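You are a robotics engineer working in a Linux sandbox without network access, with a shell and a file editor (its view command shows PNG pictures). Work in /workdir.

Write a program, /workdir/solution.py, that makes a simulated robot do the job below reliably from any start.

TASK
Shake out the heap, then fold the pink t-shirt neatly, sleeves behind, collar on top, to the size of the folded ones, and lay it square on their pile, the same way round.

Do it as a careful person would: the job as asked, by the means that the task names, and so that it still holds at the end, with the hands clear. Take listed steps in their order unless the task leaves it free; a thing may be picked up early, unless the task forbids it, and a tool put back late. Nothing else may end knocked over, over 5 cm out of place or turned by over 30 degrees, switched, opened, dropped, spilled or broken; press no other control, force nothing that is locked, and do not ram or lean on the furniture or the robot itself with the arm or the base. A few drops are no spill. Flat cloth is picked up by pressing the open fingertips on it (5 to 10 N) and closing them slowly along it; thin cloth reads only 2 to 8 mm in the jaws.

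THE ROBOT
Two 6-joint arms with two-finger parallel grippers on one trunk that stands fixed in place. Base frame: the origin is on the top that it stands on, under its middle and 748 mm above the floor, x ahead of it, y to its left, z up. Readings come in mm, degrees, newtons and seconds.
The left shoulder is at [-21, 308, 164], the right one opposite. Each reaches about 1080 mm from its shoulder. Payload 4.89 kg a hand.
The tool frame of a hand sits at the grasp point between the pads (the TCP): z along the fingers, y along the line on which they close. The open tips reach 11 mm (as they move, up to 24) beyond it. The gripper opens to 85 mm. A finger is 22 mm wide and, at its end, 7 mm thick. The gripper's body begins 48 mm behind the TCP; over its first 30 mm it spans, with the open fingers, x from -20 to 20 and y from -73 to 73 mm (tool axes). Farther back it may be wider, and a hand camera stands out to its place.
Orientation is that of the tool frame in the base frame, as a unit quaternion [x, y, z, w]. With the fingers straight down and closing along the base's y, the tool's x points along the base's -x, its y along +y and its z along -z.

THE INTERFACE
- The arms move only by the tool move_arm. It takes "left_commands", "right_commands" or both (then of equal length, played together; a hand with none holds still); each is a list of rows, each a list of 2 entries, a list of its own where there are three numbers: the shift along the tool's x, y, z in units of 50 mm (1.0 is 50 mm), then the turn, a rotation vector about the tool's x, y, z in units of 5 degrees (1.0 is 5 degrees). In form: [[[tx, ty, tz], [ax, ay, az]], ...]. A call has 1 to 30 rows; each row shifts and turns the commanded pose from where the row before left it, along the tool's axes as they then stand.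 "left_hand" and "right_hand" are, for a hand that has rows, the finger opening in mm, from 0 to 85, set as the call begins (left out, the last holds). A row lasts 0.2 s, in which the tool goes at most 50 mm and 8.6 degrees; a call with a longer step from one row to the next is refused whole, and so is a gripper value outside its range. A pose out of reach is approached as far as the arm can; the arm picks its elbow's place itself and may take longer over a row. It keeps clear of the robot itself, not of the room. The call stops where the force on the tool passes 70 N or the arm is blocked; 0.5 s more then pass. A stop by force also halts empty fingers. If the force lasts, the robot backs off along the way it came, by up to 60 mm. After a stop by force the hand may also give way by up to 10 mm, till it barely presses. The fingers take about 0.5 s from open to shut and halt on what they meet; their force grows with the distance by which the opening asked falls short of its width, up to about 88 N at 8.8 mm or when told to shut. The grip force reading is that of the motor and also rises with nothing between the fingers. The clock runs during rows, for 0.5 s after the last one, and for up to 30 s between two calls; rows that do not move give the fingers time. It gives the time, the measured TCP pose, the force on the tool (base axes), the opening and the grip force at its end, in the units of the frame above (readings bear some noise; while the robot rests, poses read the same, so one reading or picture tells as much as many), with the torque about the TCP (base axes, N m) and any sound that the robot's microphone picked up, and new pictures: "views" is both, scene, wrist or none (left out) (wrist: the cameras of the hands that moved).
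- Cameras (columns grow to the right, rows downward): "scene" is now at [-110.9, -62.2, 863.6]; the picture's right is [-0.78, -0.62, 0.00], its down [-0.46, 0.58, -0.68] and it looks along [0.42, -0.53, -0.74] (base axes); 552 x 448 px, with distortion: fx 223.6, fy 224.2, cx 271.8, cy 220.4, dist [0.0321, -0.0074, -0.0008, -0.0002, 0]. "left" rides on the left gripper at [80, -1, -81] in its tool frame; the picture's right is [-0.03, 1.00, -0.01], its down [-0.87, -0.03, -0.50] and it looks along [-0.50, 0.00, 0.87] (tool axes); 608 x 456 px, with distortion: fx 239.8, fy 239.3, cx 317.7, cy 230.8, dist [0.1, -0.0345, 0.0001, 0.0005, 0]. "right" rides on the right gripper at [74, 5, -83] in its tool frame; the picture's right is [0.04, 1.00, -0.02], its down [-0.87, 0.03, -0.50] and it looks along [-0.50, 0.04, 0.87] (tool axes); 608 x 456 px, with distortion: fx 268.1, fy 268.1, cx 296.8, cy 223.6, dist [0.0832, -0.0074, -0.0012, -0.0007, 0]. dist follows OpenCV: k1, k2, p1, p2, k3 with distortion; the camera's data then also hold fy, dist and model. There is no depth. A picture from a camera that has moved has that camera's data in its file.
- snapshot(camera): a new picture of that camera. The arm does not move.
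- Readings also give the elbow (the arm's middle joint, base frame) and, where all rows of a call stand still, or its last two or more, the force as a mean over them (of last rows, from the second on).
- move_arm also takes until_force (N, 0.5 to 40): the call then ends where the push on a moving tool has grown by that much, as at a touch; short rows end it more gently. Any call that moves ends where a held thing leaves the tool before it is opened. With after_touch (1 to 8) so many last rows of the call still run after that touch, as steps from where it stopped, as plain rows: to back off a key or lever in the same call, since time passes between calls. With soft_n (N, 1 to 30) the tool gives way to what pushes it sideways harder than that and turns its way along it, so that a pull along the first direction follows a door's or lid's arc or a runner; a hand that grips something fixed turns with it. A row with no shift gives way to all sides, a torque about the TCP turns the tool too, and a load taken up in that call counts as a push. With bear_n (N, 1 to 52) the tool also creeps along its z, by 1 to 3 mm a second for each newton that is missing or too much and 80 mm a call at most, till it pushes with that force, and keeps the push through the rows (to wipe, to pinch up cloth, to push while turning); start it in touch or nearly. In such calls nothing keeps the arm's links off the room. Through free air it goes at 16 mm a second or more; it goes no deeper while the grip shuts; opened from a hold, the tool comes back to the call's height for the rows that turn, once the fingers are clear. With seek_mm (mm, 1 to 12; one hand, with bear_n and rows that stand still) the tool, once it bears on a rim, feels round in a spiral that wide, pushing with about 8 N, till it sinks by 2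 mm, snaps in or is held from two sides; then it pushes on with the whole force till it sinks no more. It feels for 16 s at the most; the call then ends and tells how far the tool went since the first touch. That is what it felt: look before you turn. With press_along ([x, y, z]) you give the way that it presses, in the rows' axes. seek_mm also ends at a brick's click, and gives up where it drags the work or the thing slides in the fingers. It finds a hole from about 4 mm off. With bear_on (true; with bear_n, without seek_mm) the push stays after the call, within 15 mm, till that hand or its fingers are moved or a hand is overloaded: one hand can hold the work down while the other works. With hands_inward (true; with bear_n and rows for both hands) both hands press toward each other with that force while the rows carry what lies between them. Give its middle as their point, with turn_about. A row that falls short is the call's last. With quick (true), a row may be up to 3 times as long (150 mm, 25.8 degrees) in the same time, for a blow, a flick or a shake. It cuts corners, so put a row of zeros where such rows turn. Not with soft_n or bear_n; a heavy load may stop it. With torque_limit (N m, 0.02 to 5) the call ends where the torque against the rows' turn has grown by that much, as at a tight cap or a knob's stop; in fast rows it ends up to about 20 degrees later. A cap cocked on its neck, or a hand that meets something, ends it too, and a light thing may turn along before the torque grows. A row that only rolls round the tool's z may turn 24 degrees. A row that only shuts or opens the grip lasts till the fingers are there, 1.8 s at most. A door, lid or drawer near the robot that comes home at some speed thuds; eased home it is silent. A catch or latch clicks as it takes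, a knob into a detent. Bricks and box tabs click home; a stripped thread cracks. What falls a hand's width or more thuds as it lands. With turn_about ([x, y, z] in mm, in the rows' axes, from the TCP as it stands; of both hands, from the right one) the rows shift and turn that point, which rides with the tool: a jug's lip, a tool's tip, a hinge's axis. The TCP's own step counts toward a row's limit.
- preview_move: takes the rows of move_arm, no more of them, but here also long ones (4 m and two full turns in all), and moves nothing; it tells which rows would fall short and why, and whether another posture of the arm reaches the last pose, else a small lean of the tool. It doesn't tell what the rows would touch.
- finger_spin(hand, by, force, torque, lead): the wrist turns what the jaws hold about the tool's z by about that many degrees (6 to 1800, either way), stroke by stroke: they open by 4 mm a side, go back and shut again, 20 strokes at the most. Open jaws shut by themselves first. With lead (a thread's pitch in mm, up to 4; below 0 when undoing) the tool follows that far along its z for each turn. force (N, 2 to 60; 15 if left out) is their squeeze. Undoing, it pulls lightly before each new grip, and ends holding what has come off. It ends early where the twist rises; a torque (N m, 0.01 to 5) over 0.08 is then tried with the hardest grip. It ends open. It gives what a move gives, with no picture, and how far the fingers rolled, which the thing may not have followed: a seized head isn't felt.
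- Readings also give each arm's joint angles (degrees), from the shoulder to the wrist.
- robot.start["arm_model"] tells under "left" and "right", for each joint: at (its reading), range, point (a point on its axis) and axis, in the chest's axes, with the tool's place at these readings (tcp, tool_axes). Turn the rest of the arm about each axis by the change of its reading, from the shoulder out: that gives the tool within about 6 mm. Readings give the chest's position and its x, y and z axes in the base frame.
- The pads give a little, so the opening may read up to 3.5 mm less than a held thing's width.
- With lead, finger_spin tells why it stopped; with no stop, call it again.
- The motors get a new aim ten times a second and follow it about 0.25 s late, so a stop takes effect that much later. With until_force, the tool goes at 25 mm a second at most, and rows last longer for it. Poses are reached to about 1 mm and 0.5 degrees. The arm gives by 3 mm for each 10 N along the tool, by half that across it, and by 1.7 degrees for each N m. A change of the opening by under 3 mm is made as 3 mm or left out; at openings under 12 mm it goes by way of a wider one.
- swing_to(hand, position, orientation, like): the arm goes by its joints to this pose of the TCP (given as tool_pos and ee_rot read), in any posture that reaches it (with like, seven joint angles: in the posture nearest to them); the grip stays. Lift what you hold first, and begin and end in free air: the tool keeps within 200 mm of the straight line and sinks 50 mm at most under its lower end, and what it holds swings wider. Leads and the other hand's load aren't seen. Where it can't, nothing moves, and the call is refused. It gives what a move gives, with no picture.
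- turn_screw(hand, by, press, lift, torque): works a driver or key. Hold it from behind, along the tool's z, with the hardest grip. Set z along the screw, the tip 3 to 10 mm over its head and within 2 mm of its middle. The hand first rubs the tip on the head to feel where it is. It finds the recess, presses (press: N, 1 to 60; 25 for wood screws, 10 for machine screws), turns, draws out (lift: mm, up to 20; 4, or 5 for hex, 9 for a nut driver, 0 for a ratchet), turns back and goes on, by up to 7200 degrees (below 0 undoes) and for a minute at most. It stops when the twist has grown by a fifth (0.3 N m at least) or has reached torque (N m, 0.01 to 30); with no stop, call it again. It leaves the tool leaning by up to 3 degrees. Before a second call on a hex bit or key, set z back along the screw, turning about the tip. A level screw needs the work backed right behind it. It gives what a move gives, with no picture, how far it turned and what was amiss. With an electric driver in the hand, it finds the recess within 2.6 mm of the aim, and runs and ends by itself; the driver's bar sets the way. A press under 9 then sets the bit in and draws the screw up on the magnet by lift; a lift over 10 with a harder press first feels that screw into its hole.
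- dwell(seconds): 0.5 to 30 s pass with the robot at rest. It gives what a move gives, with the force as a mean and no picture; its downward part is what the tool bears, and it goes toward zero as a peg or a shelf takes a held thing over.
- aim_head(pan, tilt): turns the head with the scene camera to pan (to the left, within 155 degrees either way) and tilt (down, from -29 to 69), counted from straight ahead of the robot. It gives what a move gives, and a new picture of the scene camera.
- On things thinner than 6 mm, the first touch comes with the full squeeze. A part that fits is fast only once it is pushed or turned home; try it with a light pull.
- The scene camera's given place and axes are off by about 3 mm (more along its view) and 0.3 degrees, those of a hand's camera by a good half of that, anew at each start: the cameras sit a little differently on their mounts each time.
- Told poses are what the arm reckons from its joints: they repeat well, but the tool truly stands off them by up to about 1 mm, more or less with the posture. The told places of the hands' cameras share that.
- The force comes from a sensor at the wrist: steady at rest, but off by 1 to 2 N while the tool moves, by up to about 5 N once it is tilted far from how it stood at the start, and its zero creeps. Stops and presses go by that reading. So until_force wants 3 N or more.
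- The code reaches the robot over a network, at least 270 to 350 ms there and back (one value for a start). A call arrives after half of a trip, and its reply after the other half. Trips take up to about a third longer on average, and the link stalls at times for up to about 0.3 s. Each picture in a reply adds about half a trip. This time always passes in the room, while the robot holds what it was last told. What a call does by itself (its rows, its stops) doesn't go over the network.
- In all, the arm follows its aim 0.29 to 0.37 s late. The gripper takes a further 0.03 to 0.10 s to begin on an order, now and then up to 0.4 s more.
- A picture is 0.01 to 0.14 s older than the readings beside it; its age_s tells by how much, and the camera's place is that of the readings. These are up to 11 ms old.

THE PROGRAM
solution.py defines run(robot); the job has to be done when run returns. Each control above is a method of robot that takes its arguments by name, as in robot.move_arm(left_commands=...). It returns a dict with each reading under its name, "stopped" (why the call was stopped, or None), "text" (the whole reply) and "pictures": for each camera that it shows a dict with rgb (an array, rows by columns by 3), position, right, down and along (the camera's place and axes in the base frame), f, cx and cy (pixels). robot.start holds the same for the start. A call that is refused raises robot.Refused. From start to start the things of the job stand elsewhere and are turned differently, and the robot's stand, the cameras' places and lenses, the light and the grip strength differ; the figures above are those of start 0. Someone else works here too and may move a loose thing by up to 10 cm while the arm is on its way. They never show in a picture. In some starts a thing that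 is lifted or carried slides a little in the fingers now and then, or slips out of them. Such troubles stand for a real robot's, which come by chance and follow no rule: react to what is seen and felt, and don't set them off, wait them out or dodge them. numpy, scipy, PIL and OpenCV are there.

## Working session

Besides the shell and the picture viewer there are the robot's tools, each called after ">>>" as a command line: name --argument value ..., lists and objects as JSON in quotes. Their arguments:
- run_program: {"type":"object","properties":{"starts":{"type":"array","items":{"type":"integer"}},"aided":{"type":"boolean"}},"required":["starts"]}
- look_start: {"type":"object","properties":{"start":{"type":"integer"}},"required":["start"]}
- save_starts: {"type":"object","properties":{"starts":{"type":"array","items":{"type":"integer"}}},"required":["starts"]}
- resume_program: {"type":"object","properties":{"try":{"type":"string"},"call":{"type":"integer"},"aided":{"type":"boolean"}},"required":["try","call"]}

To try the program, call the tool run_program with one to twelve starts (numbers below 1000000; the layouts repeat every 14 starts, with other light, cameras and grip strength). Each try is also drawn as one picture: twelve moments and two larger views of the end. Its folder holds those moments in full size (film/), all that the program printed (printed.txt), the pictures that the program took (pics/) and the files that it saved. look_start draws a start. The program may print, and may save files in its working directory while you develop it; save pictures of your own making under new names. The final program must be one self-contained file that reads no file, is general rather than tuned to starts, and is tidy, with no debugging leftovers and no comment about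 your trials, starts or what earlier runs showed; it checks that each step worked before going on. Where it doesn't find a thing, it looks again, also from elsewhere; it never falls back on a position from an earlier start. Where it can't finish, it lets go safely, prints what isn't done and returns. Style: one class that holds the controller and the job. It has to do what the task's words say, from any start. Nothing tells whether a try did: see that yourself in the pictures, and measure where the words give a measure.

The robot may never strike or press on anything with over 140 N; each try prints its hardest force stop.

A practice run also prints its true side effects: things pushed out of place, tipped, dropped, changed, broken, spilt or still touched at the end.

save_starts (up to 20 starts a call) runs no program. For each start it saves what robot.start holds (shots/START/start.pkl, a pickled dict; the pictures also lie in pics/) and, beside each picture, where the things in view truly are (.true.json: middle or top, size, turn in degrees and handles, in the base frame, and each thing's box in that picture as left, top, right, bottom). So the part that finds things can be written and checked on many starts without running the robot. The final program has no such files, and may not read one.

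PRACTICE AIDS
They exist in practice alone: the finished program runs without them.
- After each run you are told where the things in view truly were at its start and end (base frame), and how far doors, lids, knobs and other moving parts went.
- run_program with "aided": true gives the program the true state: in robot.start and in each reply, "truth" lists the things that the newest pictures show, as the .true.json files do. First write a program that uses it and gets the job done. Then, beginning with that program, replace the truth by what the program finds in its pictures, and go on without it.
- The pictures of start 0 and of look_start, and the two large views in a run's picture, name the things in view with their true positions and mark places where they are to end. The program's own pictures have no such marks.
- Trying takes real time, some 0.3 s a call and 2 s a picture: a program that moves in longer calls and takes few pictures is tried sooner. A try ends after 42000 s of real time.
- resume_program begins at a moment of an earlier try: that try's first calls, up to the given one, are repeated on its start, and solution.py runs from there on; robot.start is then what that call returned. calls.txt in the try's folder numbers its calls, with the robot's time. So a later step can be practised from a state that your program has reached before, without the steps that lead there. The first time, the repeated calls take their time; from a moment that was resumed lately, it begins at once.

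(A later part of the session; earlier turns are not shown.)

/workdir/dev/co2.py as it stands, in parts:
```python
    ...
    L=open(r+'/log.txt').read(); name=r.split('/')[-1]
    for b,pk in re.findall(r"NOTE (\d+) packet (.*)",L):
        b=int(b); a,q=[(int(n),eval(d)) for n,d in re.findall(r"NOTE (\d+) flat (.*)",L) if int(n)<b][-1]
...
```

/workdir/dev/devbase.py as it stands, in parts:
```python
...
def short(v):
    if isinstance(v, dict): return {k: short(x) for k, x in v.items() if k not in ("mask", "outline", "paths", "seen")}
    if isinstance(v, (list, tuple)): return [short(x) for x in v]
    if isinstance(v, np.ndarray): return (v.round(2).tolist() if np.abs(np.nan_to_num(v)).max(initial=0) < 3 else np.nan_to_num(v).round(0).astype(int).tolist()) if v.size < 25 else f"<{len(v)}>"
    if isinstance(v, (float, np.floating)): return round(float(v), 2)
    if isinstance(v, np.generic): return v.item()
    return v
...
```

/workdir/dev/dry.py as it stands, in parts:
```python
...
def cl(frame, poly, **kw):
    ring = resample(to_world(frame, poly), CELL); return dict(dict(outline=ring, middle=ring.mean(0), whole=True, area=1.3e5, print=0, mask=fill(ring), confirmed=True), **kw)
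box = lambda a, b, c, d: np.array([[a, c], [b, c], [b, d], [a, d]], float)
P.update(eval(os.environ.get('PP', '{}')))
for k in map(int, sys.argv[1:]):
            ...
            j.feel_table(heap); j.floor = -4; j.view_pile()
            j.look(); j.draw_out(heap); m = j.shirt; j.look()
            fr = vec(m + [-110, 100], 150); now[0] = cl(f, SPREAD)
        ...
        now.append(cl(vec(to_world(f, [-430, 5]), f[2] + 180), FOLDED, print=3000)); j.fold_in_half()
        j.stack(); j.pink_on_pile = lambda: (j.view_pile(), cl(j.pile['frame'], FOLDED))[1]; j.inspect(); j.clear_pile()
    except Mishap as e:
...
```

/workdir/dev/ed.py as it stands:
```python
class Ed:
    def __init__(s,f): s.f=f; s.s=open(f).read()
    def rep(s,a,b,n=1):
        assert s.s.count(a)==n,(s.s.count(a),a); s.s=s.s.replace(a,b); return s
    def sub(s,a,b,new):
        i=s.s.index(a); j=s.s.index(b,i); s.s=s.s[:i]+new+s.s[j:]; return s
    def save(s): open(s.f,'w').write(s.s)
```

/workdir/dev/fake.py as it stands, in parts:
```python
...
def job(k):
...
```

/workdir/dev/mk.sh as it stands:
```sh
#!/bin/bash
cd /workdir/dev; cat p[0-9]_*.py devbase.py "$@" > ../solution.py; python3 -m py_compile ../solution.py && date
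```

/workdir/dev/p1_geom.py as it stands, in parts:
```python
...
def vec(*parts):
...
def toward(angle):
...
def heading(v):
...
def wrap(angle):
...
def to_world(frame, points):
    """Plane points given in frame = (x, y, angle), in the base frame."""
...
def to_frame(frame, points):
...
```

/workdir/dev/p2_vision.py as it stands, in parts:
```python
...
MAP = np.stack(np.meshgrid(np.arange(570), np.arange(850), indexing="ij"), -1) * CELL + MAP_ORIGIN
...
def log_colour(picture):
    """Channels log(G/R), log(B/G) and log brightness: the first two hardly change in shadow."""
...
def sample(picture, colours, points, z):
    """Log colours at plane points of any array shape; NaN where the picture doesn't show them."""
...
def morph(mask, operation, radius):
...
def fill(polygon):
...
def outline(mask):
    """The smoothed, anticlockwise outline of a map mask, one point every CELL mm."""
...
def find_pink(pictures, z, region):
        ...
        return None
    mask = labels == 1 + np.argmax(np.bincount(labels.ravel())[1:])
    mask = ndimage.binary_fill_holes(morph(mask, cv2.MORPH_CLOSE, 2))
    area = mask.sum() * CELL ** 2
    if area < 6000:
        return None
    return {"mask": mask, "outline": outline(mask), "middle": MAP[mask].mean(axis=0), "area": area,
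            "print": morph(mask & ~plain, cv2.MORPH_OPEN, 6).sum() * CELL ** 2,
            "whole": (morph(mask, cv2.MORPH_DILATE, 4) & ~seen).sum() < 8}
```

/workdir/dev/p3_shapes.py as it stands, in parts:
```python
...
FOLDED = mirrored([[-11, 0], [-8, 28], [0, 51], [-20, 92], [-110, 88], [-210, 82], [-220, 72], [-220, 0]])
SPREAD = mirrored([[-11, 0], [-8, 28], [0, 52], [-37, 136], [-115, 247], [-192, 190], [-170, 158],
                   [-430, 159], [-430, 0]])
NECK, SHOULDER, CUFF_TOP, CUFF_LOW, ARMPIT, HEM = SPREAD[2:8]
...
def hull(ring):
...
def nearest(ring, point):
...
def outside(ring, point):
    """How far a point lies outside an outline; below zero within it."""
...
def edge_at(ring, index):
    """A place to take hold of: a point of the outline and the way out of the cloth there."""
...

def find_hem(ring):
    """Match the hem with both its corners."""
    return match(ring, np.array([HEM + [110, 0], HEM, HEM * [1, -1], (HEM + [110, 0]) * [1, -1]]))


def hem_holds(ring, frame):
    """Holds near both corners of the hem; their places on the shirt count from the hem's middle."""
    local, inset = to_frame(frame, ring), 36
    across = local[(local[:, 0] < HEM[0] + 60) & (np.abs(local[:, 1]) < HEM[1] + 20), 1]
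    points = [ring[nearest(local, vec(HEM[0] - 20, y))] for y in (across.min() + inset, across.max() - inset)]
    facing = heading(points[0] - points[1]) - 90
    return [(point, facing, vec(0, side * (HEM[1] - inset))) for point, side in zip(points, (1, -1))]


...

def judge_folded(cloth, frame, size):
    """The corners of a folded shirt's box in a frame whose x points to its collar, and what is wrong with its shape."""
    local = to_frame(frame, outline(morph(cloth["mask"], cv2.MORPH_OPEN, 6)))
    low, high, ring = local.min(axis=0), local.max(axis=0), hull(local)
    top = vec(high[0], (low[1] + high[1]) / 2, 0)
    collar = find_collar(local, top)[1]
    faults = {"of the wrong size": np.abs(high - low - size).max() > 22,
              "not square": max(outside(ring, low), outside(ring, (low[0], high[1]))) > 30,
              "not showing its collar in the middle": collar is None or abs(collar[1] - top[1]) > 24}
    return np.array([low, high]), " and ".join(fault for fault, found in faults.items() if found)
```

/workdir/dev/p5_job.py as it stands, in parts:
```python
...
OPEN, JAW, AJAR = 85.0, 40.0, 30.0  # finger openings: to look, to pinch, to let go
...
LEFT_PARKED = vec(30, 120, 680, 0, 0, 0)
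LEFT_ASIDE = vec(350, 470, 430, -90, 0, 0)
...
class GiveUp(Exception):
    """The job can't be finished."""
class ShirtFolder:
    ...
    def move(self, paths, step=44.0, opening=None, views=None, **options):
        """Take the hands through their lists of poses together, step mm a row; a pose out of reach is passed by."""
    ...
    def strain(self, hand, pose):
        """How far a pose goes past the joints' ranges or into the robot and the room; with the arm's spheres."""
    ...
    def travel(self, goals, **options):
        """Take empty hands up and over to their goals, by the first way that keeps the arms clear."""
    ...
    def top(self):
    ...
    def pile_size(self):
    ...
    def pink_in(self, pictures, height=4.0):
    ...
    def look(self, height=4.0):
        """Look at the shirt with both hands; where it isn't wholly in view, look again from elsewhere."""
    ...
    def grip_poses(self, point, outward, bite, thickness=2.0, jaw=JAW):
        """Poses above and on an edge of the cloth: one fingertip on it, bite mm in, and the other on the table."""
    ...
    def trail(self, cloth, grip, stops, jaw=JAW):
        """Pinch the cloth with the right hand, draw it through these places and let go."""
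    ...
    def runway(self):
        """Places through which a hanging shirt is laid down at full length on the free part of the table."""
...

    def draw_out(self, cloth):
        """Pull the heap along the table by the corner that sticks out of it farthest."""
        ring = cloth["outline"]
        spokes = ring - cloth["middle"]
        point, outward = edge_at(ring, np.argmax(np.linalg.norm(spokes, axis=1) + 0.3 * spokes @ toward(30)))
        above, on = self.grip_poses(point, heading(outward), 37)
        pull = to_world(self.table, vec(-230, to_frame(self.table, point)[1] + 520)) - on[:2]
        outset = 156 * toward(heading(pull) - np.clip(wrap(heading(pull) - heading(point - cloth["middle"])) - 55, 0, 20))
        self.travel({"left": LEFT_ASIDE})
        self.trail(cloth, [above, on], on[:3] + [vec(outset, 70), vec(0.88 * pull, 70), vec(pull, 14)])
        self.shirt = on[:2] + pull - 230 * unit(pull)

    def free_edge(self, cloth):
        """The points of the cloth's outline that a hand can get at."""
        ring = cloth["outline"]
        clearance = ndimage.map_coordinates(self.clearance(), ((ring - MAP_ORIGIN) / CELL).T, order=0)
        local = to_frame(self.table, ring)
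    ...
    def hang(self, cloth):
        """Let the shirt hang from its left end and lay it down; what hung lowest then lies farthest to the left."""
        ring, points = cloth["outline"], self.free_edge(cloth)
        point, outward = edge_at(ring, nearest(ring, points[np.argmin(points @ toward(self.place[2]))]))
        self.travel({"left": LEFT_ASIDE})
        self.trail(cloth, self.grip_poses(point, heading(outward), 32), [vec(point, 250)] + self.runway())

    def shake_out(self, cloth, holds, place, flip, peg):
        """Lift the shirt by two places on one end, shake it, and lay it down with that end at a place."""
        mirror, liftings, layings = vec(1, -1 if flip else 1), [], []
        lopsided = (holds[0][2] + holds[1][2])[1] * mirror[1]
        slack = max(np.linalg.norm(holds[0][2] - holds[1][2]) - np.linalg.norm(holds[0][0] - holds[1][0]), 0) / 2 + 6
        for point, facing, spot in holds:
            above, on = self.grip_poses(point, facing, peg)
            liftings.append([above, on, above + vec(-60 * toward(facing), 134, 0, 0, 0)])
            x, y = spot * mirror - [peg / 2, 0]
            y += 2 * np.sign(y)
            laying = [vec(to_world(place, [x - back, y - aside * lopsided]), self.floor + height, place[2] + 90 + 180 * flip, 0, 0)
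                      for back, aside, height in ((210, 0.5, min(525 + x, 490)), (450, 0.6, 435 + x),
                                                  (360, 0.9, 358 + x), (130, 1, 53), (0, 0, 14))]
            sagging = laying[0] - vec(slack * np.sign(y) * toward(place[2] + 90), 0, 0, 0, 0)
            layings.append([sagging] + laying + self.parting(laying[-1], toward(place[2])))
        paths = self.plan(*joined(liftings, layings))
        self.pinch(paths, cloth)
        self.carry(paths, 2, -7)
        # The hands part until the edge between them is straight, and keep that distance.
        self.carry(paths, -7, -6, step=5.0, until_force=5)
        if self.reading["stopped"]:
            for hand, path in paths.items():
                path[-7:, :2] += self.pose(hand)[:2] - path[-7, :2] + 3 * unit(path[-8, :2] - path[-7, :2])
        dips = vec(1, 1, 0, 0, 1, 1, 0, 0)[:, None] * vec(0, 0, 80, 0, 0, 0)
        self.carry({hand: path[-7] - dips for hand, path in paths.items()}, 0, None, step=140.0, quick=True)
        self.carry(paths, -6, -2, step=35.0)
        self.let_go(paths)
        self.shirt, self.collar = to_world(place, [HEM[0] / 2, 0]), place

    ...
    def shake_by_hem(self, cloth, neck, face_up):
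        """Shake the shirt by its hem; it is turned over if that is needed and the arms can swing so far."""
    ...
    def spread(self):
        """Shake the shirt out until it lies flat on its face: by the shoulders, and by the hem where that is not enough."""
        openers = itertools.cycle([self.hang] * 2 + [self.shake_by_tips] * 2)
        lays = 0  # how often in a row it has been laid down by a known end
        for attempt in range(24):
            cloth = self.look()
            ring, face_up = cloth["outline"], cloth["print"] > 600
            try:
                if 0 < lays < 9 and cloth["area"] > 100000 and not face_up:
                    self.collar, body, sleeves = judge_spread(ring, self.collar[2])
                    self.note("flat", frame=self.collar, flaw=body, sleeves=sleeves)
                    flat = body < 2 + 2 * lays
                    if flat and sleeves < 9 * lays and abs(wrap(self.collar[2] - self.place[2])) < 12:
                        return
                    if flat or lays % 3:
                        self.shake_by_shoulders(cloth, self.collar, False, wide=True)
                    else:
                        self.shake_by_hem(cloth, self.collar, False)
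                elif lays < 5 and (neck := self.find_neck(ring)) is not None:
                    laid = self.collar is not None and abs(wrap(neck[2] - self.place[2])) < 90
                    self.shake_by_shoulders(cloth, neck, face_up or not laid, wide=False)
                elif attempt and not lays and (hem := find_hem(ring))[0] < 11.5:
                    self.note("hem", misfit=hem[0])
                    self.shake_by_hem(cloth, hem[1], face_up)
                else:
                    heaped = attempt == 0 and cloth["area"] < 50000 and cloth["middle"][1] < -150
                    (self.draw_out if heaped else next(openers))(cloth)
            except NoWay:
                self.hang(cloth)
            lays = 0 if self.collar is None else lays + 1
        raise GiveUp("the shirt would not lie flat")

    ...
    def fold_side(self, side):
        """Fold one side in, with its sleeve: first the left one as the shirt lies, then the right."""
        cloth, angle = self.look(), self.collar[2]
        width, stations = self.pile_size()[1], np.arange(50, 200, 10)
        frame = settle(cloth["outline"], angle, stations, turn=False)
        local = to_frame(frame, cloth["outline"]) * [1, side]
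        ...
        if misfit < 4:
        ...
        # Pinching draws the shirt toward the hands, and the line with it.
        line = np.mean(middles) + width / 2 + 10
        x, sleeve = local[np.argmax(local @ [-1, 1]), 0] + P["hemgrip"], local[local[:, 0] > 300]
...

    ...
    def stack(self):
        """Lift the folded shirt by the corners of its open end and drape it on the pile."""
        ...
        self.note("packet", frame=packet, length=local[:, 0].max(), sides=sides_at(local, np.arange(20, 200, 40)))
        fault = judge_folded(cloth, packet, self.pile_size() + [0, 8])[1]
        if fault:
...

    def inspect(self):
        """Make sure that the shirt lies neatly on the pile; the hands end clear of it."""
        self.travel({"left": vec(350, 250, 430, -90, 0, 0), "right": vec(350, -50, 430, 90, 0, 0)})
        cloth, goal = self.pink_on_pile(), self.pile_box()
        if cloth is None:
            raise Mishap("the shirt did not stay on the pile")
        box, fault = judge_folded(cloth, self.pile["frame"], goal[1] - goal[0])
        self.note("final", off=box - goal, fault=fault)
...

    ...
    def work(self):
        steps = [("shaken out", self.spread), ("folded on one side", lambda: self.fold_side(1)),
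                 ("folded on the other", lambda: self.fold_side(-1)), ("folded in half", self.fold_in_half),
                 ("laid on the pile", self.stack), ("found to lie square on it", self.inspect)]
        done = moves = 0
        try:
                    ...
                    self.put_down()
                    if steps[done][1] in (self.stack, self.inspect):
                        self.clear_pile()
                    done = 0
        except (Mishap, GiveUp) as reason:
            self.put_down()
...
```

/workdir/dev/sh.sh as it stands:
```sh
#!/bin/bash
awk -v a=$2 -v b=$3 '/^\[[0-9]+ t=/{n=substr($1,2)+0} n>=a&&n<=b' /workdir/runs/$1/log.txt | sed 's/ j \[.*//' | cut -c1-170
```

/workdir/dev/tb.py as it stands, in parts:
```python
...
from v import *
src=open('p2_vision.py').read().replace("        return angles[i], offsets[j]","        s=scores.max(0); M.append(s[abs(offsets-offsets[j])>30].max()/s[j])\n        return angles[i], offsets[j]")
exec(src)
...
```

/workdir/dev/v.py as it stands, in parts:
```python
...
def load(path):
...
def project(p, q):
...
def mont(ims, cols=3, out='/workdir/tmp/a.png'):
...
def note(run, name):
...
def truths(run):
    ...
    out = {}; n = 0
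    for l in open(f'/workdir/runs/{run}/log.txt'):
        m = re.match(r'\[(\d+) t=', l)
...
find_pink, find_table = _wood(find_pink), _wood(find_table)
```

```bash
cd /workdir/dev && python3 - <<'E'
from ed import Ed
e=Ed('p3_shapes.py')
e.sub('def judge_folded(','    return np.array([low, high]), " and "','''def band_offset(pictures, end, z):
    """How far to the side of the middle of a folded shirt's end the dark arcs of its neck band lie."""
    arcs = np.arange(44.0, 80, 2)[:, None, None] * np.array([toward(a) for a in range(115, 246, 5)]) * [1, 0.85]
    shifts = np.stack(np.meshgrid(np.arange(-8, 17, 4), np.arange(-40, 41, 2), indexing="ij"), -1)
    score = 0.0
    for picture in pictures:
        light = sample(picture, log_colour(picture), to_world(end, arcs + shifts[:, :, None, None]), z)[..., 2]
        ridges = np.clip(np.nan_to_num(light[:, :, 4:] + light[:, :, :-4] - 2 * light[:, :, 2:-2]), -0.15, 0.15)
        score = score + np.abs(ndimage.uniform_filter1d(ridges, 5)).mean(axis=(2, 3))
    return shifts[..., 1].flat[np.argmax(ndimage.gaussian_filter(score, (1, 2), mode="nearest"))]


def judge_folded(cloth, pictures, z, frame, size):
    """The corners of a folded shirt's box in a frame whose x points to its collar, and what is wrong with its shape."""
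    ring = hull(to_frame(frame, outline(morph(cloth["mask"], cv2.MORPH_OPEN, 6))))
    low, high = ring.min(axis=0), ring.max(axis=0)
    end = vec(to_world(frame, [high[0], (low[1] + high[1]) / 2]), frame[2])
    faults = {"of the wrong size": np.abs(high - low - size).max() > 22,
              "not square": max(outside(ring, low), outside(ring, (low[0], high[1]))) > 30,
              "not showing its collar in the middle": abs(band_offset(pictures, end, z)) > 24}
''').save()
E
cat > cb2.py <<'E'
from v import *
import re
ims=[];E=[]
for r in sorted(glob.glob('/workdir/runs/01[6789]*')):
  for b,pk in re.findall(r"NOTE (\d+) packet (.*)",open(r+'/log.txt').read()):
    d=pickle.load(open(r+f'/n{int(b):03d}_look.pkl','rb')); s=d['state']; fr=np.array(eval(pk)['frame'],float)
    j=ShirtFolder.__new__(ShirtFolder); j.__dict__.update(s); cl=j.pink_in(d['pics'],12)
    lo=to_frame(fr,outline(morph(cl['mask'],cv2.MORPH_OPEN,6))); top=vec(lo[:,0].max(),(lo[:,1].max()+lo[:,1].min())/2,0)
    z=s['floor']+24; T=vec(to_world(fr,top[:2]),fr[2]); b=band_offset(d['pics'],T,z)
    box,fault=judge_folded(cl,d['pics'],z,fr,j.pile_size()+[0,8])
    t=[to_frame(T,t['neck'][:2]) for t in d['truth'] or [] if 'pink' in t['name']]
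    if t: E.append([t[0][1],b])
    G=to_world(T,np.stack(np.meshgrid(np.arange(-100,25,1.),np.arange(-100,100,1.),indexing='ij'),-1)); u,v,_=project(d['pics'][0],np.dstack([G,np.full(G.shape[:2],z)])); im=cv2.remap(d['pics'][0]['rgb'],u,v,cv2.INTER_CUBIC)
    for q,c in [((5,b),(0,255,0))]+[(x,(255,255,0)) for x in t]: cv2.circle(im,(int(q[1]+100),int(q[0]+100)),3,c,-1)
    cv2.putText(im,f'{r[-2:]} {b} {(box[1]-box[0]).round()} {fault[:9]}',(2,12),0,.42,(0,0,0)); ims.append(im)
mont(ims,8); E=np.array(E); print((E[:,1:]-E[:,:1]).mean(0),(E[:,1:]-E[:,:1]).std(0),E.T.round())
E
python3 cb2.py
```

```text
[0.9] [4.1] [[  9.   1.  -4.  -7.   4.   0.  11.   4.   5.   2.  10. -21.  19.   4. -12.   4.   4.  -3.   5.   4.  14.   2.  -5.   1.  17.  13.   3.   6.  21.   1.  17.   9.  -7.
   10.   3.  18.  -0.]
 [  8.   6.  -2.  -4.   8.   6.   8.   6.   6.   0.  10. -24.  20.   4.  -6.  12.   4.  -6.   2.   6.  20.   4.  10.  -6.  18.  10.   4.   4.  16.  -2.  18.  12.  -2.
    8.   6.  14.   0.]]
```

View /workdir/tmp/a.png

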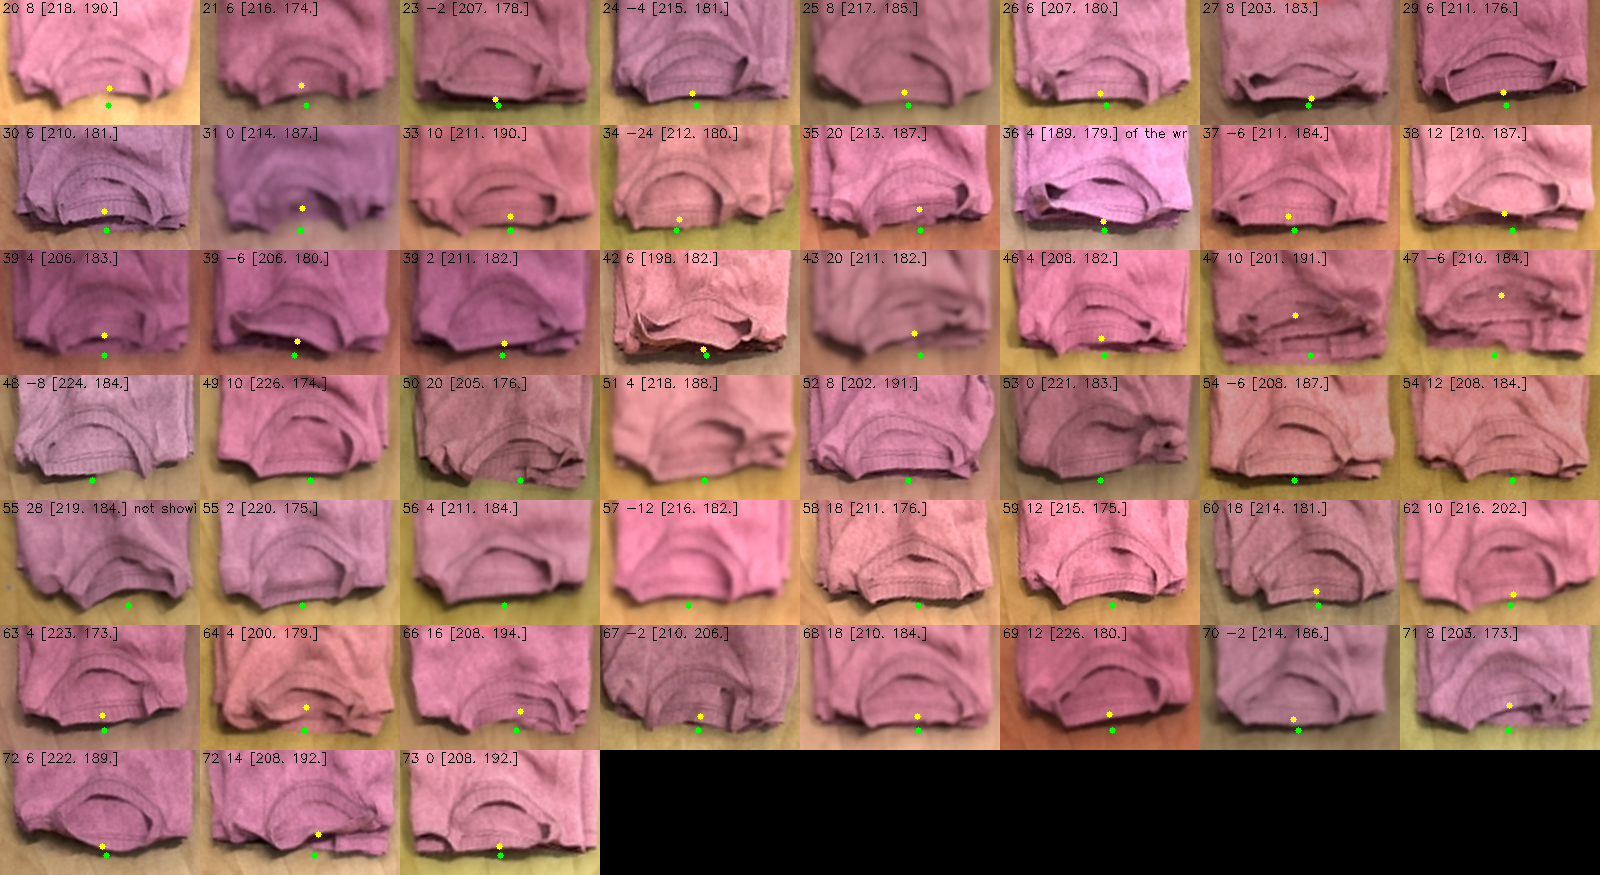

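```bash
cd /workdir/dev && ./sh.sh 019_start67 106 113 | grep -v " T c" | cut -c1-200; ./sh.sh 019_start68 85 90 | grep -v " T c" | cut -c1-200; for k in 62 63 66 69 70 71 72 73; do grep -A8 "NOTE.*final" ../runs/019_start$k/log.txt | tail -8 | grep "right \[" | sed -n 2p | cut -c1-80; done; python3 - <<'E'
from v import *
for r in sorted(glob.glob('/workdir/runs/019*')):
    if r[-2:] in ('60','64'): continue
    out=[r[-2:]]
    for f in sorted(glob.glob(r+'/n*view.pkl'))[-2:]:
        d=pickle.load(open(f,'rb')); p=d['state']['pile']; t=[t for t in d['truth'] if 'pink' in t['name']][0]
        cl=find_pink(d['pics'],p['z']+22,morph(fill(to_world(p['frame'],FOLDED*p['size'])),cv2.MORPH_DILATE,60)); lo=to_frame(p['frame'],cl['outline'])
        out+=[lo.min(0).round(),lo.max(0).round(),t['centre'],[t['centre'][:2] for t in d['truth'] if 'yellow' in t['name']],'|']
    print(*out)
E
```

```text
[106 t=380.6 real=3076] rows=7 {} 
     right [-57, 155, 157, 5, 4, 9] F [0.9, 0.3, 1.4] gap 85.1 0.2
[107 t=382.8 real=3092] rows=6 {} 
     right [-57, 156, 54, 5, 4, 9] F [1.1, 0.7, 1.5] gap 85.1 0.0
[108 t=387.6 real=3133] rows=30 {} 
     right [-8, 169, 95, 4, 0, 0] F [0.7, 0.7, 0.1] gap 85.1 0.0
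     TEXT right hand out of reach, approached as far as the arm can: row 19 (row 19: the arm would meet the robot's body; short by 10.0 mm and 0.0 degrees)
[109 t=388.8 real=3133] rows=28 {} 
     right [-8, 168, 94, 4, 0, 0] F [0.7, 0.7, 0.5] gap 85.1 0.0
     TEXT right hand out of reach, approached as far as the arm can: row 1 (row 1: the arm would meet the robot's body; short by 20.0 mm and 0.0 degrees)
[110 t=390.1 real=3134] rows=26 {} 
     right [-8, 168, 94, 4, 0, 0] F [0.6, 0.7, 0.4] gap 85.1 0.2
     TEXT right hand out of reach, approached as far as the arm can: row 1 (row 1: the arm would meet the robot's body; short by 22.0 mm and 0.0 degrees)
[111 t=391.2 real=3135] rows=24 {} 
     right [-8, 168, 94, 4, 0, 0] F [0.7, 0.6, 0.4] gap 85.1 0.0
     TEXT right hand out of reach, approached as far as the arm can: row 1 (row 1: the arm would meet the robot's body; short by 9.0 mm and 0.0 degrees)
[112 t=396.9 real=3148] rows=23 {} 
     right [91, 189, 98, 4, 0, 0] F [0.8, 0.3, -0.2] gap 85.1 0.1
[113 t=398.7 real=3150] rows=4 {'right_hand': 85.0, 'left_hand': 85.0} 
     left [30, 120, 680, 0, 0, 0] F [0.0, 0.2, -0.3] gap 85.1 0.0
     right [91, 189, 229, 4, 0, 0] F [1.0, 0.6, 0.1] gap 85.1 0.0
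[85 t=292.2 real=2383] rows=8 {} 
     right [-29, 167, 142, -10, 10, -2] F [1.2, -0.8, 0.2] gap 85.1 0.0
[86 t=294.2 real=2394] rows=6 {} 
     right [-29, 169, 50, -11, 10, -2] F [0.4, -1.2, 0.4] gap 85.1 0.1
     TEXT right hand out of reach, approached as far as the arm can: row 5 (row 5: the arm would meet the robot's body; short by 13.0 mm and 0.0 degrees)
[87 t=295.4 real=2415] rows=1 {} 
     right [-29, 169, 49, -11, 10, -2] F [1.0, -0.8, 0.6] gap 85.1 0.0
     TEXT right hand out of reach, approached as far as the arm can: row 1 (row 1: the arm would meet the robot's body; short by 12.0 mm and 0.0 degrees)
[88 t=302.4 real=2511] rows=30 {} 
     right [75, 150, 55, -10, 0, 0] F [0.2, -0.1, -0.6] gap 85.1 0.0
[89 t=306.6 real=2574] rows=16 {} 
     right [123, 164, 82, -10, 0, 0] F [0.8, -0.1, -0.4] gap 85.1 0.0
[90 t=308.4 real=2575] rows=4 {'right_hand': 85.0, 'left_hand': 85.0} 
     left [30, 119, 679, 0, 0, 0] F [0.1, 0.0, 0.0] gap 85.1 0.2
     right [122, 165, 222, -10, 0, 0] F [0.5, -0.6, -0.1] gap 85.1 0.1
     right [127, 21, 39, -1, 33, -1] F [0.0, 1.6, 0.2] gap 85.2 0.5 j [48, 13, 0
     right [31, 184, 52, 5, 0, 0] F [0.4, -0.7, 0.9] gap 85.1 0.1 j [80, 24, 0, 
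     right [36, 137, 55, 8, 0, 0] F [-0.5, 0.0, 0.3] gap 85.3 0.0 j [78, 19, 0, 
     right [145, 148, 51, 34, 0, 0] F [0.5, 0.9, 0.4] gap 85.1 0.1 j [68, 21, 0,
     right [35, 176, 40, -10, 0, 0] F [0.5, 0.2, 0.4] gap 85.1 0.1 j [79, 24, 0,
     right [30, 198, 48, 2, 0, 0] F [-0.3, -0.5, 1.3] gap 85.3 0.1 j [80, 26, 0,
     right [95, 138, 50, 40, 0, 0] F [-0.5, -0.3, 0.0] gap 85.1 0.1 j [72, 19, 0
     right [113, 175, 36, -29, 0, 0] F [-0.6, -1.3, -0.3] gap 85.3 0.2 j [72, 25
62 [-221. -103.] [ 1. 94.] [181.0, 40.0, 46.0] [[197.0, 39.0]] | [-221. -102.] [ 3. 96.] [181.0, 40.0, 44.0] [[197.0, 39.0]] |
63 [-216.  -90.] [ 1. 85.] [94.0, 211.0, 47.0] [[101.0, 212.0]] | [-215.  -90.] [ 1. 83.] [94.0, 211.0, 47.0] [[101.0, 212.0]] |
66 [-207. -100.] [ 6. 96.] [100.0, 167.0, 52.0] [[102.0, 169.0]] | [-207. -100.] [ 6. 95.] [100.0, 167.0, 52.0] [[102.0, 169.0]] |
67 [-216. -112.] [ 0. 90.] [3.0, 178.0, 49.0] [[11.0, 183.0]] | [-216. -112.] [-0. 90.] [2.0, 178.0, 49.0] [[11.0, 183.0]] |
68 [-217. -100.] [ 3. 89.] [36.0, 177.0, 44.0] [[44.0, 178.0]] | [-218. -102.] [ 3. 90.] [35.0, 177.0, 43.0] [[44.0, 178.0]] |
69 [-222.  -90.] [ 5. 91.] [185.0, 200.0, 51.0] [[192.0, 204.0]] | [-221.  -90.] [ 4. 91.] [185.0, 200.0, 50.0] [[192.0, 204.0]] |
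70 [-215. -100.] [12. 94.] [100.0, 188.0, 45.0] [[103.0, 186.0]] | [-215. -100.] [12. 94.] [100.0, 188.0, 45.0] [[103.0, 186.0]] |
71 [-211. -104.] [13. 96.] [101.0, 217.0, 48.0] [[108.0, 217.0]] | [-211. -104.] [13. 96.] [101.0, 217.0, 48.0] [[108.0, 217.0]] |
72 [-218. -106.] [ 1. 96.] [128.0, 192.0, 48.0] [[135.0, 199.0]] | [-219. -106.] [ 0. 95.] [128.0, 192.0, 48.0] [[135.0, 199.0]] |
73 [-220. -103.] [ 7. 92.] [173.0, 160.0, 45.0] [[184.0, 161.0]] | [-221. -103.] [12. 91.] [172.0, 160.0, 44.0] [[184.0, 161.0]] |
```

```bash
cd /workdir/dev && MM=3.0 COLS=6 python3 lk.py 019_start60:80-260; python3 - <<'E'
from v import *
import re
inf=np.inf; D=[]
for r in sorted(glob.glob('/workdir/runs/01[89]*')):
    pl=note(r.split('/')[-1],'look')['state']['place']
    for n,d in re.findall(r"NOTE (\d+) flat (.*)",open(r+'/log.txt').read()):
        d=eval(d); f=np.array(d['frame'],float)
        if d['flaw']<16: D.append(vec(to_frame(pl,to_world(f,[0,0])),to_frame(pl,to_world(f,[-430,0]))+[430,0]))
D=np.array(D); print(len(D)); print(np.percentile(D,[0,3,10,50,90,97,100],axis=0))
E
```

```text
60
[[-101.9  -25.5  -97.7  -48.1]
 [ -51.6  -24.3  -49.8  -34.8]
 [ -20.2  -14.9  -20.   -24.5]
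 [  -7.4    2.    -6.9   -6.3]
 [   1.5   17.8    1.6   14.8]
 [   6.5   33.2    6.7   26.3]
 [  10.4   83.8   18.3   58. ]]
```

View /workdir/tmp/a.png

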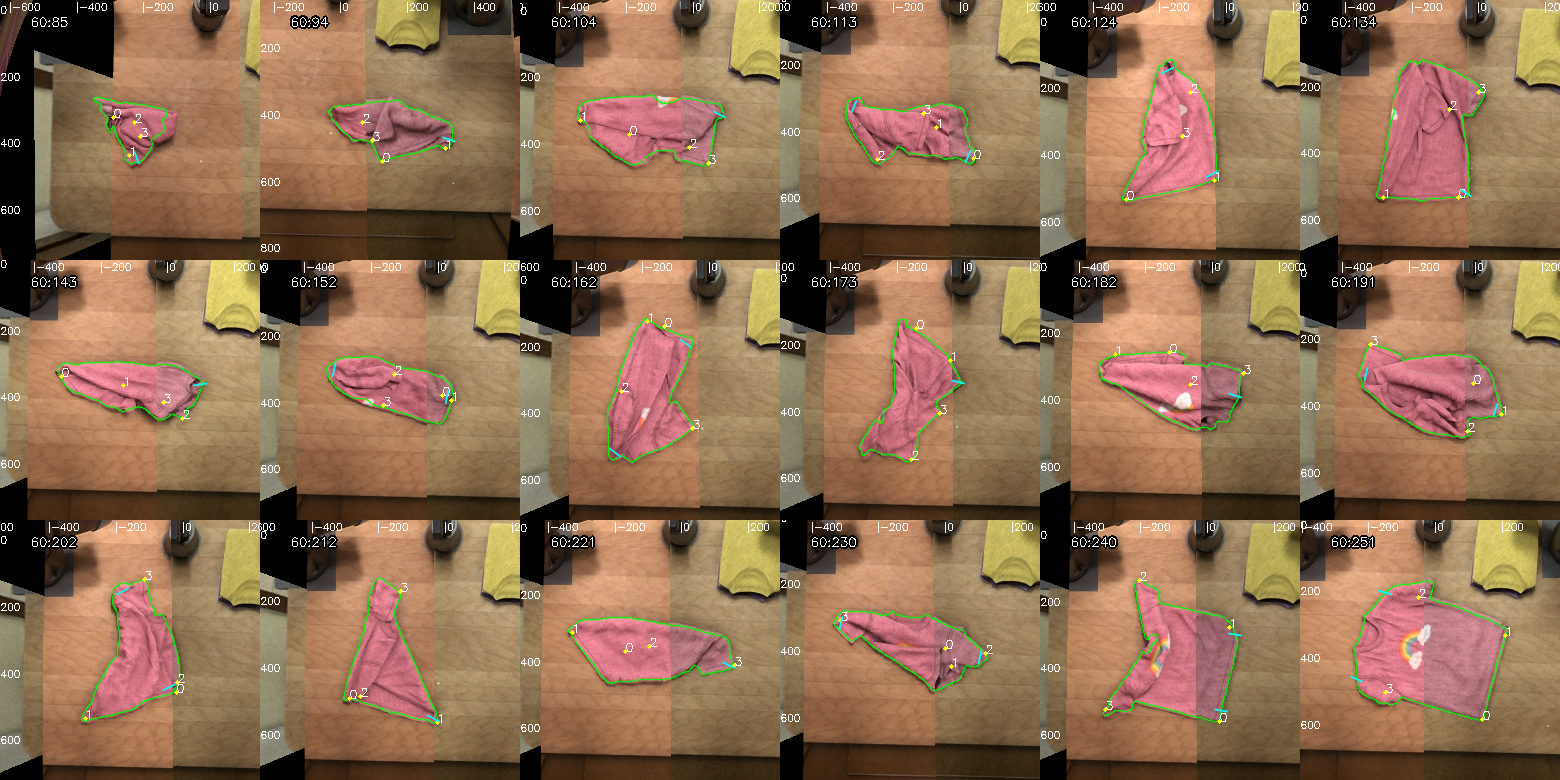

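```bash
cd /workdir/dev && cat > hf2.py <<'E'
from v import *
def find_hem2(ring):
    corners = cv2.approxPolyDP(ring.astype(np.float32), EPS, True)[:, 0].astype(float)
    edges = np.roll(corners, -1, 0) - corners
    ways = np.degrees(np.arctan2(edges[:, 1], edges[:, 0]))
    bends = wrap(ways - np.roll(ways, 1))
    sharp = np.minimum(bends, np.roll(bends, -1))
    L = np.linalg.norm(edges, axis=1)
    return [(corners[k], corners[k] + edges[k], L[k], sharp[k], max(bends[k], np.roll(bends,-1)[k])) for k in range(len(L)) if 200 < L[k] < 350 and sharp[k] > 35]
EPS=float(os.environ.get('EPS',14))
if not os.path.exists('/workdir/tmp/rec.pkl'):
    D=[]
    for f in sorted(glob.glob('/workdir/runs/01[3-9]*/n*look.pkl')):
        d=pickle.load(open(f,'rb')); cl=d['kw']['cloth']; t=[t for t in d['truth'] or [] if 'pink' in t['name']]
        if cl and t and d['state'].get('collar') is None and int(f[-12:-9])>25: D.append((f[14:30],cl['outline'],np.array(t[0]['own_corners'])[:,:2],cl['area']))
    pickle.dump(D,open('/workdir/tmp/rec.pkl','wb'))
D=pickle.load(open('/workdir/tmp/rec.pkl','rb')); print(len(D)); R=[]; last=None
err=lambda a,b,T:min(max(np.linalg.norm(a-T[i]),np.linalg.norm(b-T[1-i])) for i in (0,1))
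O=[]
for n,ring,T,area in D:
    if last is not None and np.abs(T-last).max()<4: continue
    last=T
    m,fr=find_hem(ring)
    if m<11.5: h=hem_holds(ring,fr); O.append(round(err(h[0][0],h[1][0],T)))
    for a,b,L,s,s2 in find_hem2(ring): R.append((round(err(a,b,T)),round(L),round(s),round(s2),round(area/1000)))
print('old',sorted(O)); R.sort(); print([r for r in R if r[0]<60]); print([r for r in R if r[0]>=60])
E
python3 hf2.py
```

```text
194
old [17, 17, 19, 19, 20, 22, 24, 24, 25, 26, 27, 27, 28, 28, 29, 29, 30, 30, 30, 31, 31, 32, 32, 32, 33, 33, 33, 33, 33, 33, 33, 34, 34, 34, 34, 34, 34, 34, 34, 34, 34, 34, 34, 35, 35, 35, 35, 35, 36, 36, 36, 37, 37, 38, 38, 38, 39, 39, 39, 39, 40, 41, 41, 45, 46, 51, 52, 53, 265, 332, 335, 390, 401, 407, 410, 418, 421, 423, 427, 429, 432]
[(1, 299, 85, 90, 145), (3, 300, 93, 112, 82), (3, 310, 89, 91, 138), (4, 317, 88, 90, 142), (5, 307, 88, 89, 144), (5, 317, 88, 89, 143), (6, 296, 85, 89, 142), (6, 303, 91, 91, 129), (6, 304, 89, 89, 141), (6, 308, 89, 91, 138), (6, 311, 88, 89, 146), (6, 315, 89, 89, 145), (6, 317, 88, 89, 148), (7, 302, 88, 88, 141), (7, 306, 86, 88, 140), (7, 308, 86, 88, 140), (8, 297, 50, 92, 140), (8, 303, 86, 89, 138), (8, 310, 90, 90, 132), (8, 311, 88, 89, 142), (9, 284, 83, 91, 130), (9, 285, 84, 88, 138), (9, 298, 88, 88, 138), (9, 303, 87, 93, 130), (9, 303, 88, 88, 143), (9, 308, 95, 96, 88), (10, 290, 89, 90, 132), (10, 291, 75, 89, 135), (10, 312, 90, 91, 138), (10, 313, 88, 90, 144), (13, 287, 92, 107, 97), (13, 304, 89, 90, 126), (14, 282, 84, 105, 87), (14, 308, 85, 92, 133), (16, 223, 52, 93, 68), (16, 273, 83, 88, 133), (16, 280, 85, 87, 139), (17, 260, 78, 91, 123), (17, 263, 83, 83, 88), (17, 285, 91, 126, 60), (17, 288, 84, 127, 73), (18, 273, 85, 90, 121), (18, 288, 86, 88, 136), (18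, 305, 88, 90, 137), (19, 296, 86, 90, 137), (21, 289, 88, 88, 135), (30, 205, 58, 127, 31), (30, 223, 63, 85, 109), (31, 294, 83, 92, 125), (33, 221, 70, 87, 107), (33, 270, 66, 84, 98), (33, 274, 93, 103, 96), (34, 277, 38, 89, 135), (37, 228, 87, 89, 105), (38, 231, 85, 91, 109), (39, 242, 80, 87, 120), (46, 216, 87, 88, 107), (46, 226, 88, 88, 108), (50, 213, 81, 90, 107), (54, 221, 87, 90, 106), (55, 221, 86, 89, 108), (56, 227, 86, 90, 108), (56, 230, 87, 89, 110), (58, 221, 85, 92, 106), (58, 228, 88, 89, 108), (59, 222, 85, 91, 106)]
[(66, 237, 88, 90, 113), (68, 235, 88, 89, 108), (70, 233, 87, 90, 109), (105, 204, 56, 91, 69), (117, 300, 59, 100, 34), (173, 216, 83, 92, 39), (176, 217, 90, 93, 42), (178, 211, 86, 92, 42), (180, 206, 55, 92, 39), (190, 211, 90, 95, 35), (193, 201, 64, 94, 38), (202, 203, 86, 92, 28), (205, 201, 88, 89, 28), (207, 201, 84, 88, 24), (242, 311, 41, 49, 64), (260, 248, 37, 58, 79), (268, 211, 51, 104, 59), (291, 226, 36, 98, 82), (303, 224, 37, 94, 83), (303, 315, 40, 60, 125), (362, 322, 97, 104, 65), (368, 239, 81, 109, 56), (369, 203, 42, 68, 125), (385, 219, 36, 42, 120), (388, 252, 51, 63, 99), (404, 291, 59, 130, 76), (417, 206, 37, 93, 74), (430, 222, 35, 44, 140), (431, 202, 79, 103, 82), (479, 203, 45, 86, 144)]
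```

```bash
cd /workdir/dev && python3 - <<'E'
from ed import Ed
e=Ed('p3_shapes.py')
e.sub('def find_hem(','def hem_holds','''def find_hem(ring):
    """The shirt's frame, if an edge as long as its hem runs straight between two corners of the outline."""
    corners = cv2.approxPolyDP(ring.astype(np.float32), 14, True)[:, 0]
    edges = np.roll(corners, -1, 0) - corners
    for corner, before, edge, after in zip(corners, np.roll(edges, 1, 0), edges, np.roll(edges, -1, 0)):
        bends = wrap(np.diff([heading(before), heading(edge), heading(after)]))
        if 235 < np.linalg.norm(edge) < 330 and bends.min() > 65:
            return vec(corner + edge / 2 - HEM[0] * toward(heading(edge) + 90), heading(edge) + 90)
    return None


''')
e.rep('''    ring = hull(to_frame(frame, outline(morph(cloth["mask"], cv2.MORPH_OPEN, 6))))
    low, high = ring.min(axis=0), ring.max(axis=0)
''','''    ring = hull(to_frame(frame, cloth["outline"]))
    across = np.percentile(to_frame(frame, MAP[cloth["mask"]])[:, 1], [0.6, 99.4]) + [-3, 3]
    low, high = np.column_stack([[ring[:, 0].min(), ring[:, 0].max()], across])
''').rep('def judge_folded(cloth, pictures, z, frame, size):','def judge_folded(cloth, z, frame, size):').rep('band_offset(pictures, end, z)) > 24','band_offset(cloth["pictures"], end, z)) > 24').save()
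Ed('p2_vision.py').rep('''"whole": (morph(mask, cv2.MORPH_DILATE, 4) & ~seen).sum() < 8}''','''"whole": (morph(mask, cv2.MORPH_DILATE, 4) & ~seen).sum() < 8, "pictures": pictures}''').save()
Ed('devbase.py').rep('"paths", "seen")','"paths", "seen", "pictures")').save()
e=Ed('p5_job.py')
e.rep("line = np.mean(middles) + width / 2 + 10","line = np.mean(middles) + width / 2 + (5 if side > 0 else 11)")
e.rep("judge_folded(cloth, packet, self.pile_size() + [0, 8])","judge_folded(cloth, self.floor + 24, packet, self.pile_size() + [0, 8])")
e.rep('judge_folded(cloth, self.pile["frame"], goal[1] - goal[0])','judge_folded(cloth, self.pile["z"] + 36, self.pile["frame"], goal[1] - goal[0])')
e.sub('    def draw_out(','        spokes = ring','''    def draw_out(self):
        """Pull the heap along the table by the corner that sticks out of it farthest."""
        cloth = self.look()
        ring = cloth["outline"]
''')
e.rep('''        pull = to_world(self.table, vec(-230, to_frame(self.table, point)[1] + 520)) - on[:2]
''','''        pull = to_world(self.table, vec(-230, to_frame(self.table, point)[1] + min(520, 400 - point[1]))) - on[:2]
''')
e.sub('''        point, outward = edge_at(ring, nearest(ring, points[np.argmin(points @''','    def shake_out','''        self.travel({"left": LEFT_ASIDE})
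        for point in points[np.argsort(points @ toward(self.place[2]))][::len(points) // 4]:
            grip = self.grip_poses(point, heading(edge_at(ring, nearest(ring, point))[1]), 32)
            with contextlib.suppress(NoWay):
                return self.trail(cloth, grip, [vec(point, 250)] + self.runway())
        raise GiveUp("the shirt lies where the hands can't lift it")

''')
e.rep('''                    if flat and sleeves < 9 * lays and abs(wrap(self.collar[2] - self.place[2])) < 12:
''','''                    astray = np.linalg.norm(to_world(self.collar, SPREAD) - to_world(self.place, SPREAD), axis=1).max()
                    if flat and sleeves < 9 * lays and astray < 65:
''')
e.sub('''                elif attempt and not lays and (hem''','            except NoWay:','''                elif not lays and (neck := find_hem(ring)) is not None:
                    self.note("hem")
                    self.shake_by_hem(cloth, neck, face_up)
                else:
                    next(openers)(cloth)
''').rep('for attempt in range(24):','for _ in range(24):')
e.rep('''    def inspect(self):
        """Make sure that the shirt lies neatly on the pile; the hands end clear of it."""
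        self.travel({"left": vec(350, 250, 430, -90, 0, 0), "right": vec(350, -50, 430, 90, 0, 0)})
''','''    def pat(self):
        """Pat the shirt smooth with the open fingers, wherever the arm has room for it."""
        self.travel({"left": vec(350, 250, 430, -90, 0, 0), "right": vec(350, -50, 430, 90, 0, 0)})
        self.travel({"left": LEFT_PARKED, "right": vec(350, -50, 300, 0, 0, 0)}, opening=OPEN)
        yaw, up = (self.pile["frame"][2] + 45) % 90 - 45, vec(0, 0, 55, 0, 0, 0)
        frame = vec(to_world(self.pile["frame"], [-120, 0]), yaw)
        pats = [vec(to_world(frame, spot), self.pile["z"] + 16, yaw, 25 * toward(yaw))
                for spot in itertools.product((-52, 0, 52), (-20, 20))]
        path = [pose for on in pats if self.strain("right", on)[0] == 0 for pose in (on + up, on, on, on + up)]
        if path:
            self.travel({"right": path[0] + up})
            with contextlib.suppress(Mishap):
                self.move({"right": path}, step=22.0)

    def inspect(self):
        """Make sure that the shirt lies neatly on the pile; the hands end clear of it."""
''')
e.sub('        steps = [("shaken out"','        done = moves','''        steps = [("drawn out", self.draw_out), ("shaken out", self.spread),
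                 ("folded on one side", lambda: self.fold_side(1)), ("folded on the other", lambda: self.fold_side(-1)),
                 ("folded in half", self.fold_in_half), ("laid on the pile", self.stack), ("patted smooth", self.pat),
                 ("found to lie square on the pile", self.inspect)]
''').rep("in (self.stack, self.inspect):","in (self.stack, self.pat, self.inspect):").rep("                    done = 0\n","                    done = 1\n").save()
E
python3 - <<'E'
import sys; sys.path.insert(0,'/workdir/dev')
from v import *
import re
for r in sorted(glob.glob('/workdir/runs/01[89]*')):
    d=note(r.split('/')[-1],'hover'); p=d['kw']['paths']['right']; print(r[-2:],p[1][:2].round(),p[-3][:2].round(),end='; ')
E
sed -i 's/j.look(); j.draw_out(heap)/j.draw_out()/; s/j.stack(); j.pink_on_pile/j.stack(); j.pat(); j.pink_on_pile/; s/confirmed=True), \*\*kw/confirmed=True, pictures=[]), **kw/' dry.py; sed -i 's/^P.update/V.band_offset = lambda *a: 0\nP.update/' dry.py; END=1 ./dryall.sh
```

```text
48 [ 434. -380.] [519. 141.]; 49 [ 525. -257.] [464. 263.]; 50 [ 392. -466.] [517.  53.]; 51 [ 403. -270.] [480. 257.]; 52 [ 411. -285.] [457. 237.]; 53 [ 385. -253.] [332. 270.]; 54 [ 375. -377.] [444. 142.]; 55 [ 360. -338.] [517. 179.]; 56 [ 406. -381.] [492. 137.]; 57 [ 473. -285.] [461. 236.]; 58 [ 489. -202.] [451. 320.]; 59 [ 495. -358.] [544. 163.]; 60 [ 390. -277.] [460. 247.]; 62 [ 434. -383.] [512. 138.]; 63 [ 522. -257.] [456. 261.]; 64 [ 390. -462.] [523.  56.]; 66 [ 416. -282.] [443. 242.]; 67 [ 387. -251.] [331. 272.]; 68 [ 377. -376.] [444. 142.]; 69 [ 361. -339.] [520. 177.]; 70 [ 409. -378.] [490. 141.]; 71 [ 469. -286.] [462. 235.]; 72 [ 491. -200.] [458. 324.]; 73 [ 497. -355.] [541. 168.]; 
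start 0 [ 330. -220. -108.]; fold 92/7; stack 191/7; trail 10/0; ;
start 1 [ 340. -220. -105.]; fold 94/7; stack 454/84; W carry stack 8 29 ; trail 10/0; ;
start 2 [ 320. -220. -111.]; fold 95/6; stack 420/17; W carry stack 1 33 ; W let_go let_go 1 33 ; trail 22/0; ;
start 3 [ 350. -260. -114.]; fold 97/8; stack 165/6; trail 15/0; ;
start 4 [ 330. -230. -105.]; fold 95/8; stack 380/45; W carry stack 4 39 ; trail 10/0; ;
start 5 [ 340. -200. -108.]; fold 95/6; stack 389/10; trail 30/0; ;
start 6 [ 380. -320. -108.]; fold 254/9; stack 134/2; trail 10/0; ;
start 7 [ 340. -230. -105.]; fold 92/8; stack 355/30; W carry stack 2 33 ; trail 10/0; ;
start 8 [ 390. -290. -105.]; fold 137/9; stack 209/17; W let_go let_go 2 46 ; trail 10/0; ;
start 9 [ 330. -220. -108.]; fold 92/7; stack 285/8; trail 10/0; ;
start 10 [ 340. -240. -105.]; fold 96/8; stack 184/7; trail 10/0; ;
start 11 [ 300. -240. -96.]; fold 244/95; W pinch fold 3 15 ; W press pinch 3 27 ; W pinch fold 3 27 ; W carry fold 2 42 ; stack 497/46; W carry stack 4 28 ; W let_go let_go 3 32 ; trail 19/0; ;
start 12 [ 320. -240. -102.]; fold 98/8; stack 338/17; trail 19/0; ;
start 13 [ 310. -220. -120.]; fold 88/5; stack 208/19; W carry stack 1 39 ; trail 39/0; ;
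```

```bash
cd /workdir/dev && python3 - <<'E'
from fake import *
for k in range(14):
    j,h=job(k); t=j.table; m=to_world(j.pile['frame'],[-105,0])
    print(k,'robot',to_frame(t,[0,0]).round(),round(-t[2]),'pile',to_frame(t,m).round(),round(j.pile['frame'][2]-t[2]),'base',m.round(),'heap',to_frame(t,h['middle']).round(),h['middle'].round())
E
```

```text
0 robot [-692.  556.] 6 pile [-602.  752.] -3 base [110. 186.] heap [-332.  160.] [ 317. -432.]
1 robot [-696.  480.] 1 pile [-599.  704.] 2 base [100. 223.] heap [-318.  156.] [ 374. -329.]
2 robot [-708.  480.] -7 pile [-550.  666.] 33 base [135. 204.] heap [-334.  162.] [ 408. -272.]
3 robot [-740.  496.] 7 pile [-575.  676.] -22 base [185. 160.] heap [-299.  149.] [ 398. -396.]
4 robot [-680.  464.] 2 pile [-585.  685.] -2 base [104. 217.] heap [-360.  135.] [ 307. -341.]
5 robot [-700.  496.] 3 pile [-584.  690.] 45 base [126. 187.] heap [-306.  173.] [ 376. -343.]
6 robot [-732.  580.] 4 pile [-539.  630.] 2 base [196.  38.] heap [-358.  161.] [ 345. -443.]
7 robot [-700.  480.] -2 pile [-585.  689.] 3 base [107. 214.] heap [-287.  161.] [ 425. -303.]
8 robot [-744.  640.] 3 pile [-581.  743.] 87 base [168.  95.] heap [-410.  133.] [ 307. -524.]
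9 robot [-696.  476.] 2 pile [-586.  692.] 5 base [119. 212.] heap [-354.  140.] [ 329. -349.]
10 robot [-696.  472.] -2 pile [-582.  636.] 6 base [107. 168.] heap [-395.  132.] [ 314. -327.]
11 robot [-592.  512.] -6 pile [-555.  697.] -1 base [ 17. 188.] heap [-320.  157.] [ 308. -325.]
12 robot [-664.  508.] 2 pile [-622.  692.] -8 base [ 49. 182.] heap [-373.  109.] [ 275. -410.]
13 robot [-732.  556.] 5 pile [-559.  783.] 38 base [193. 210.] heap [-410.  166.] [ 285. -418.]
```

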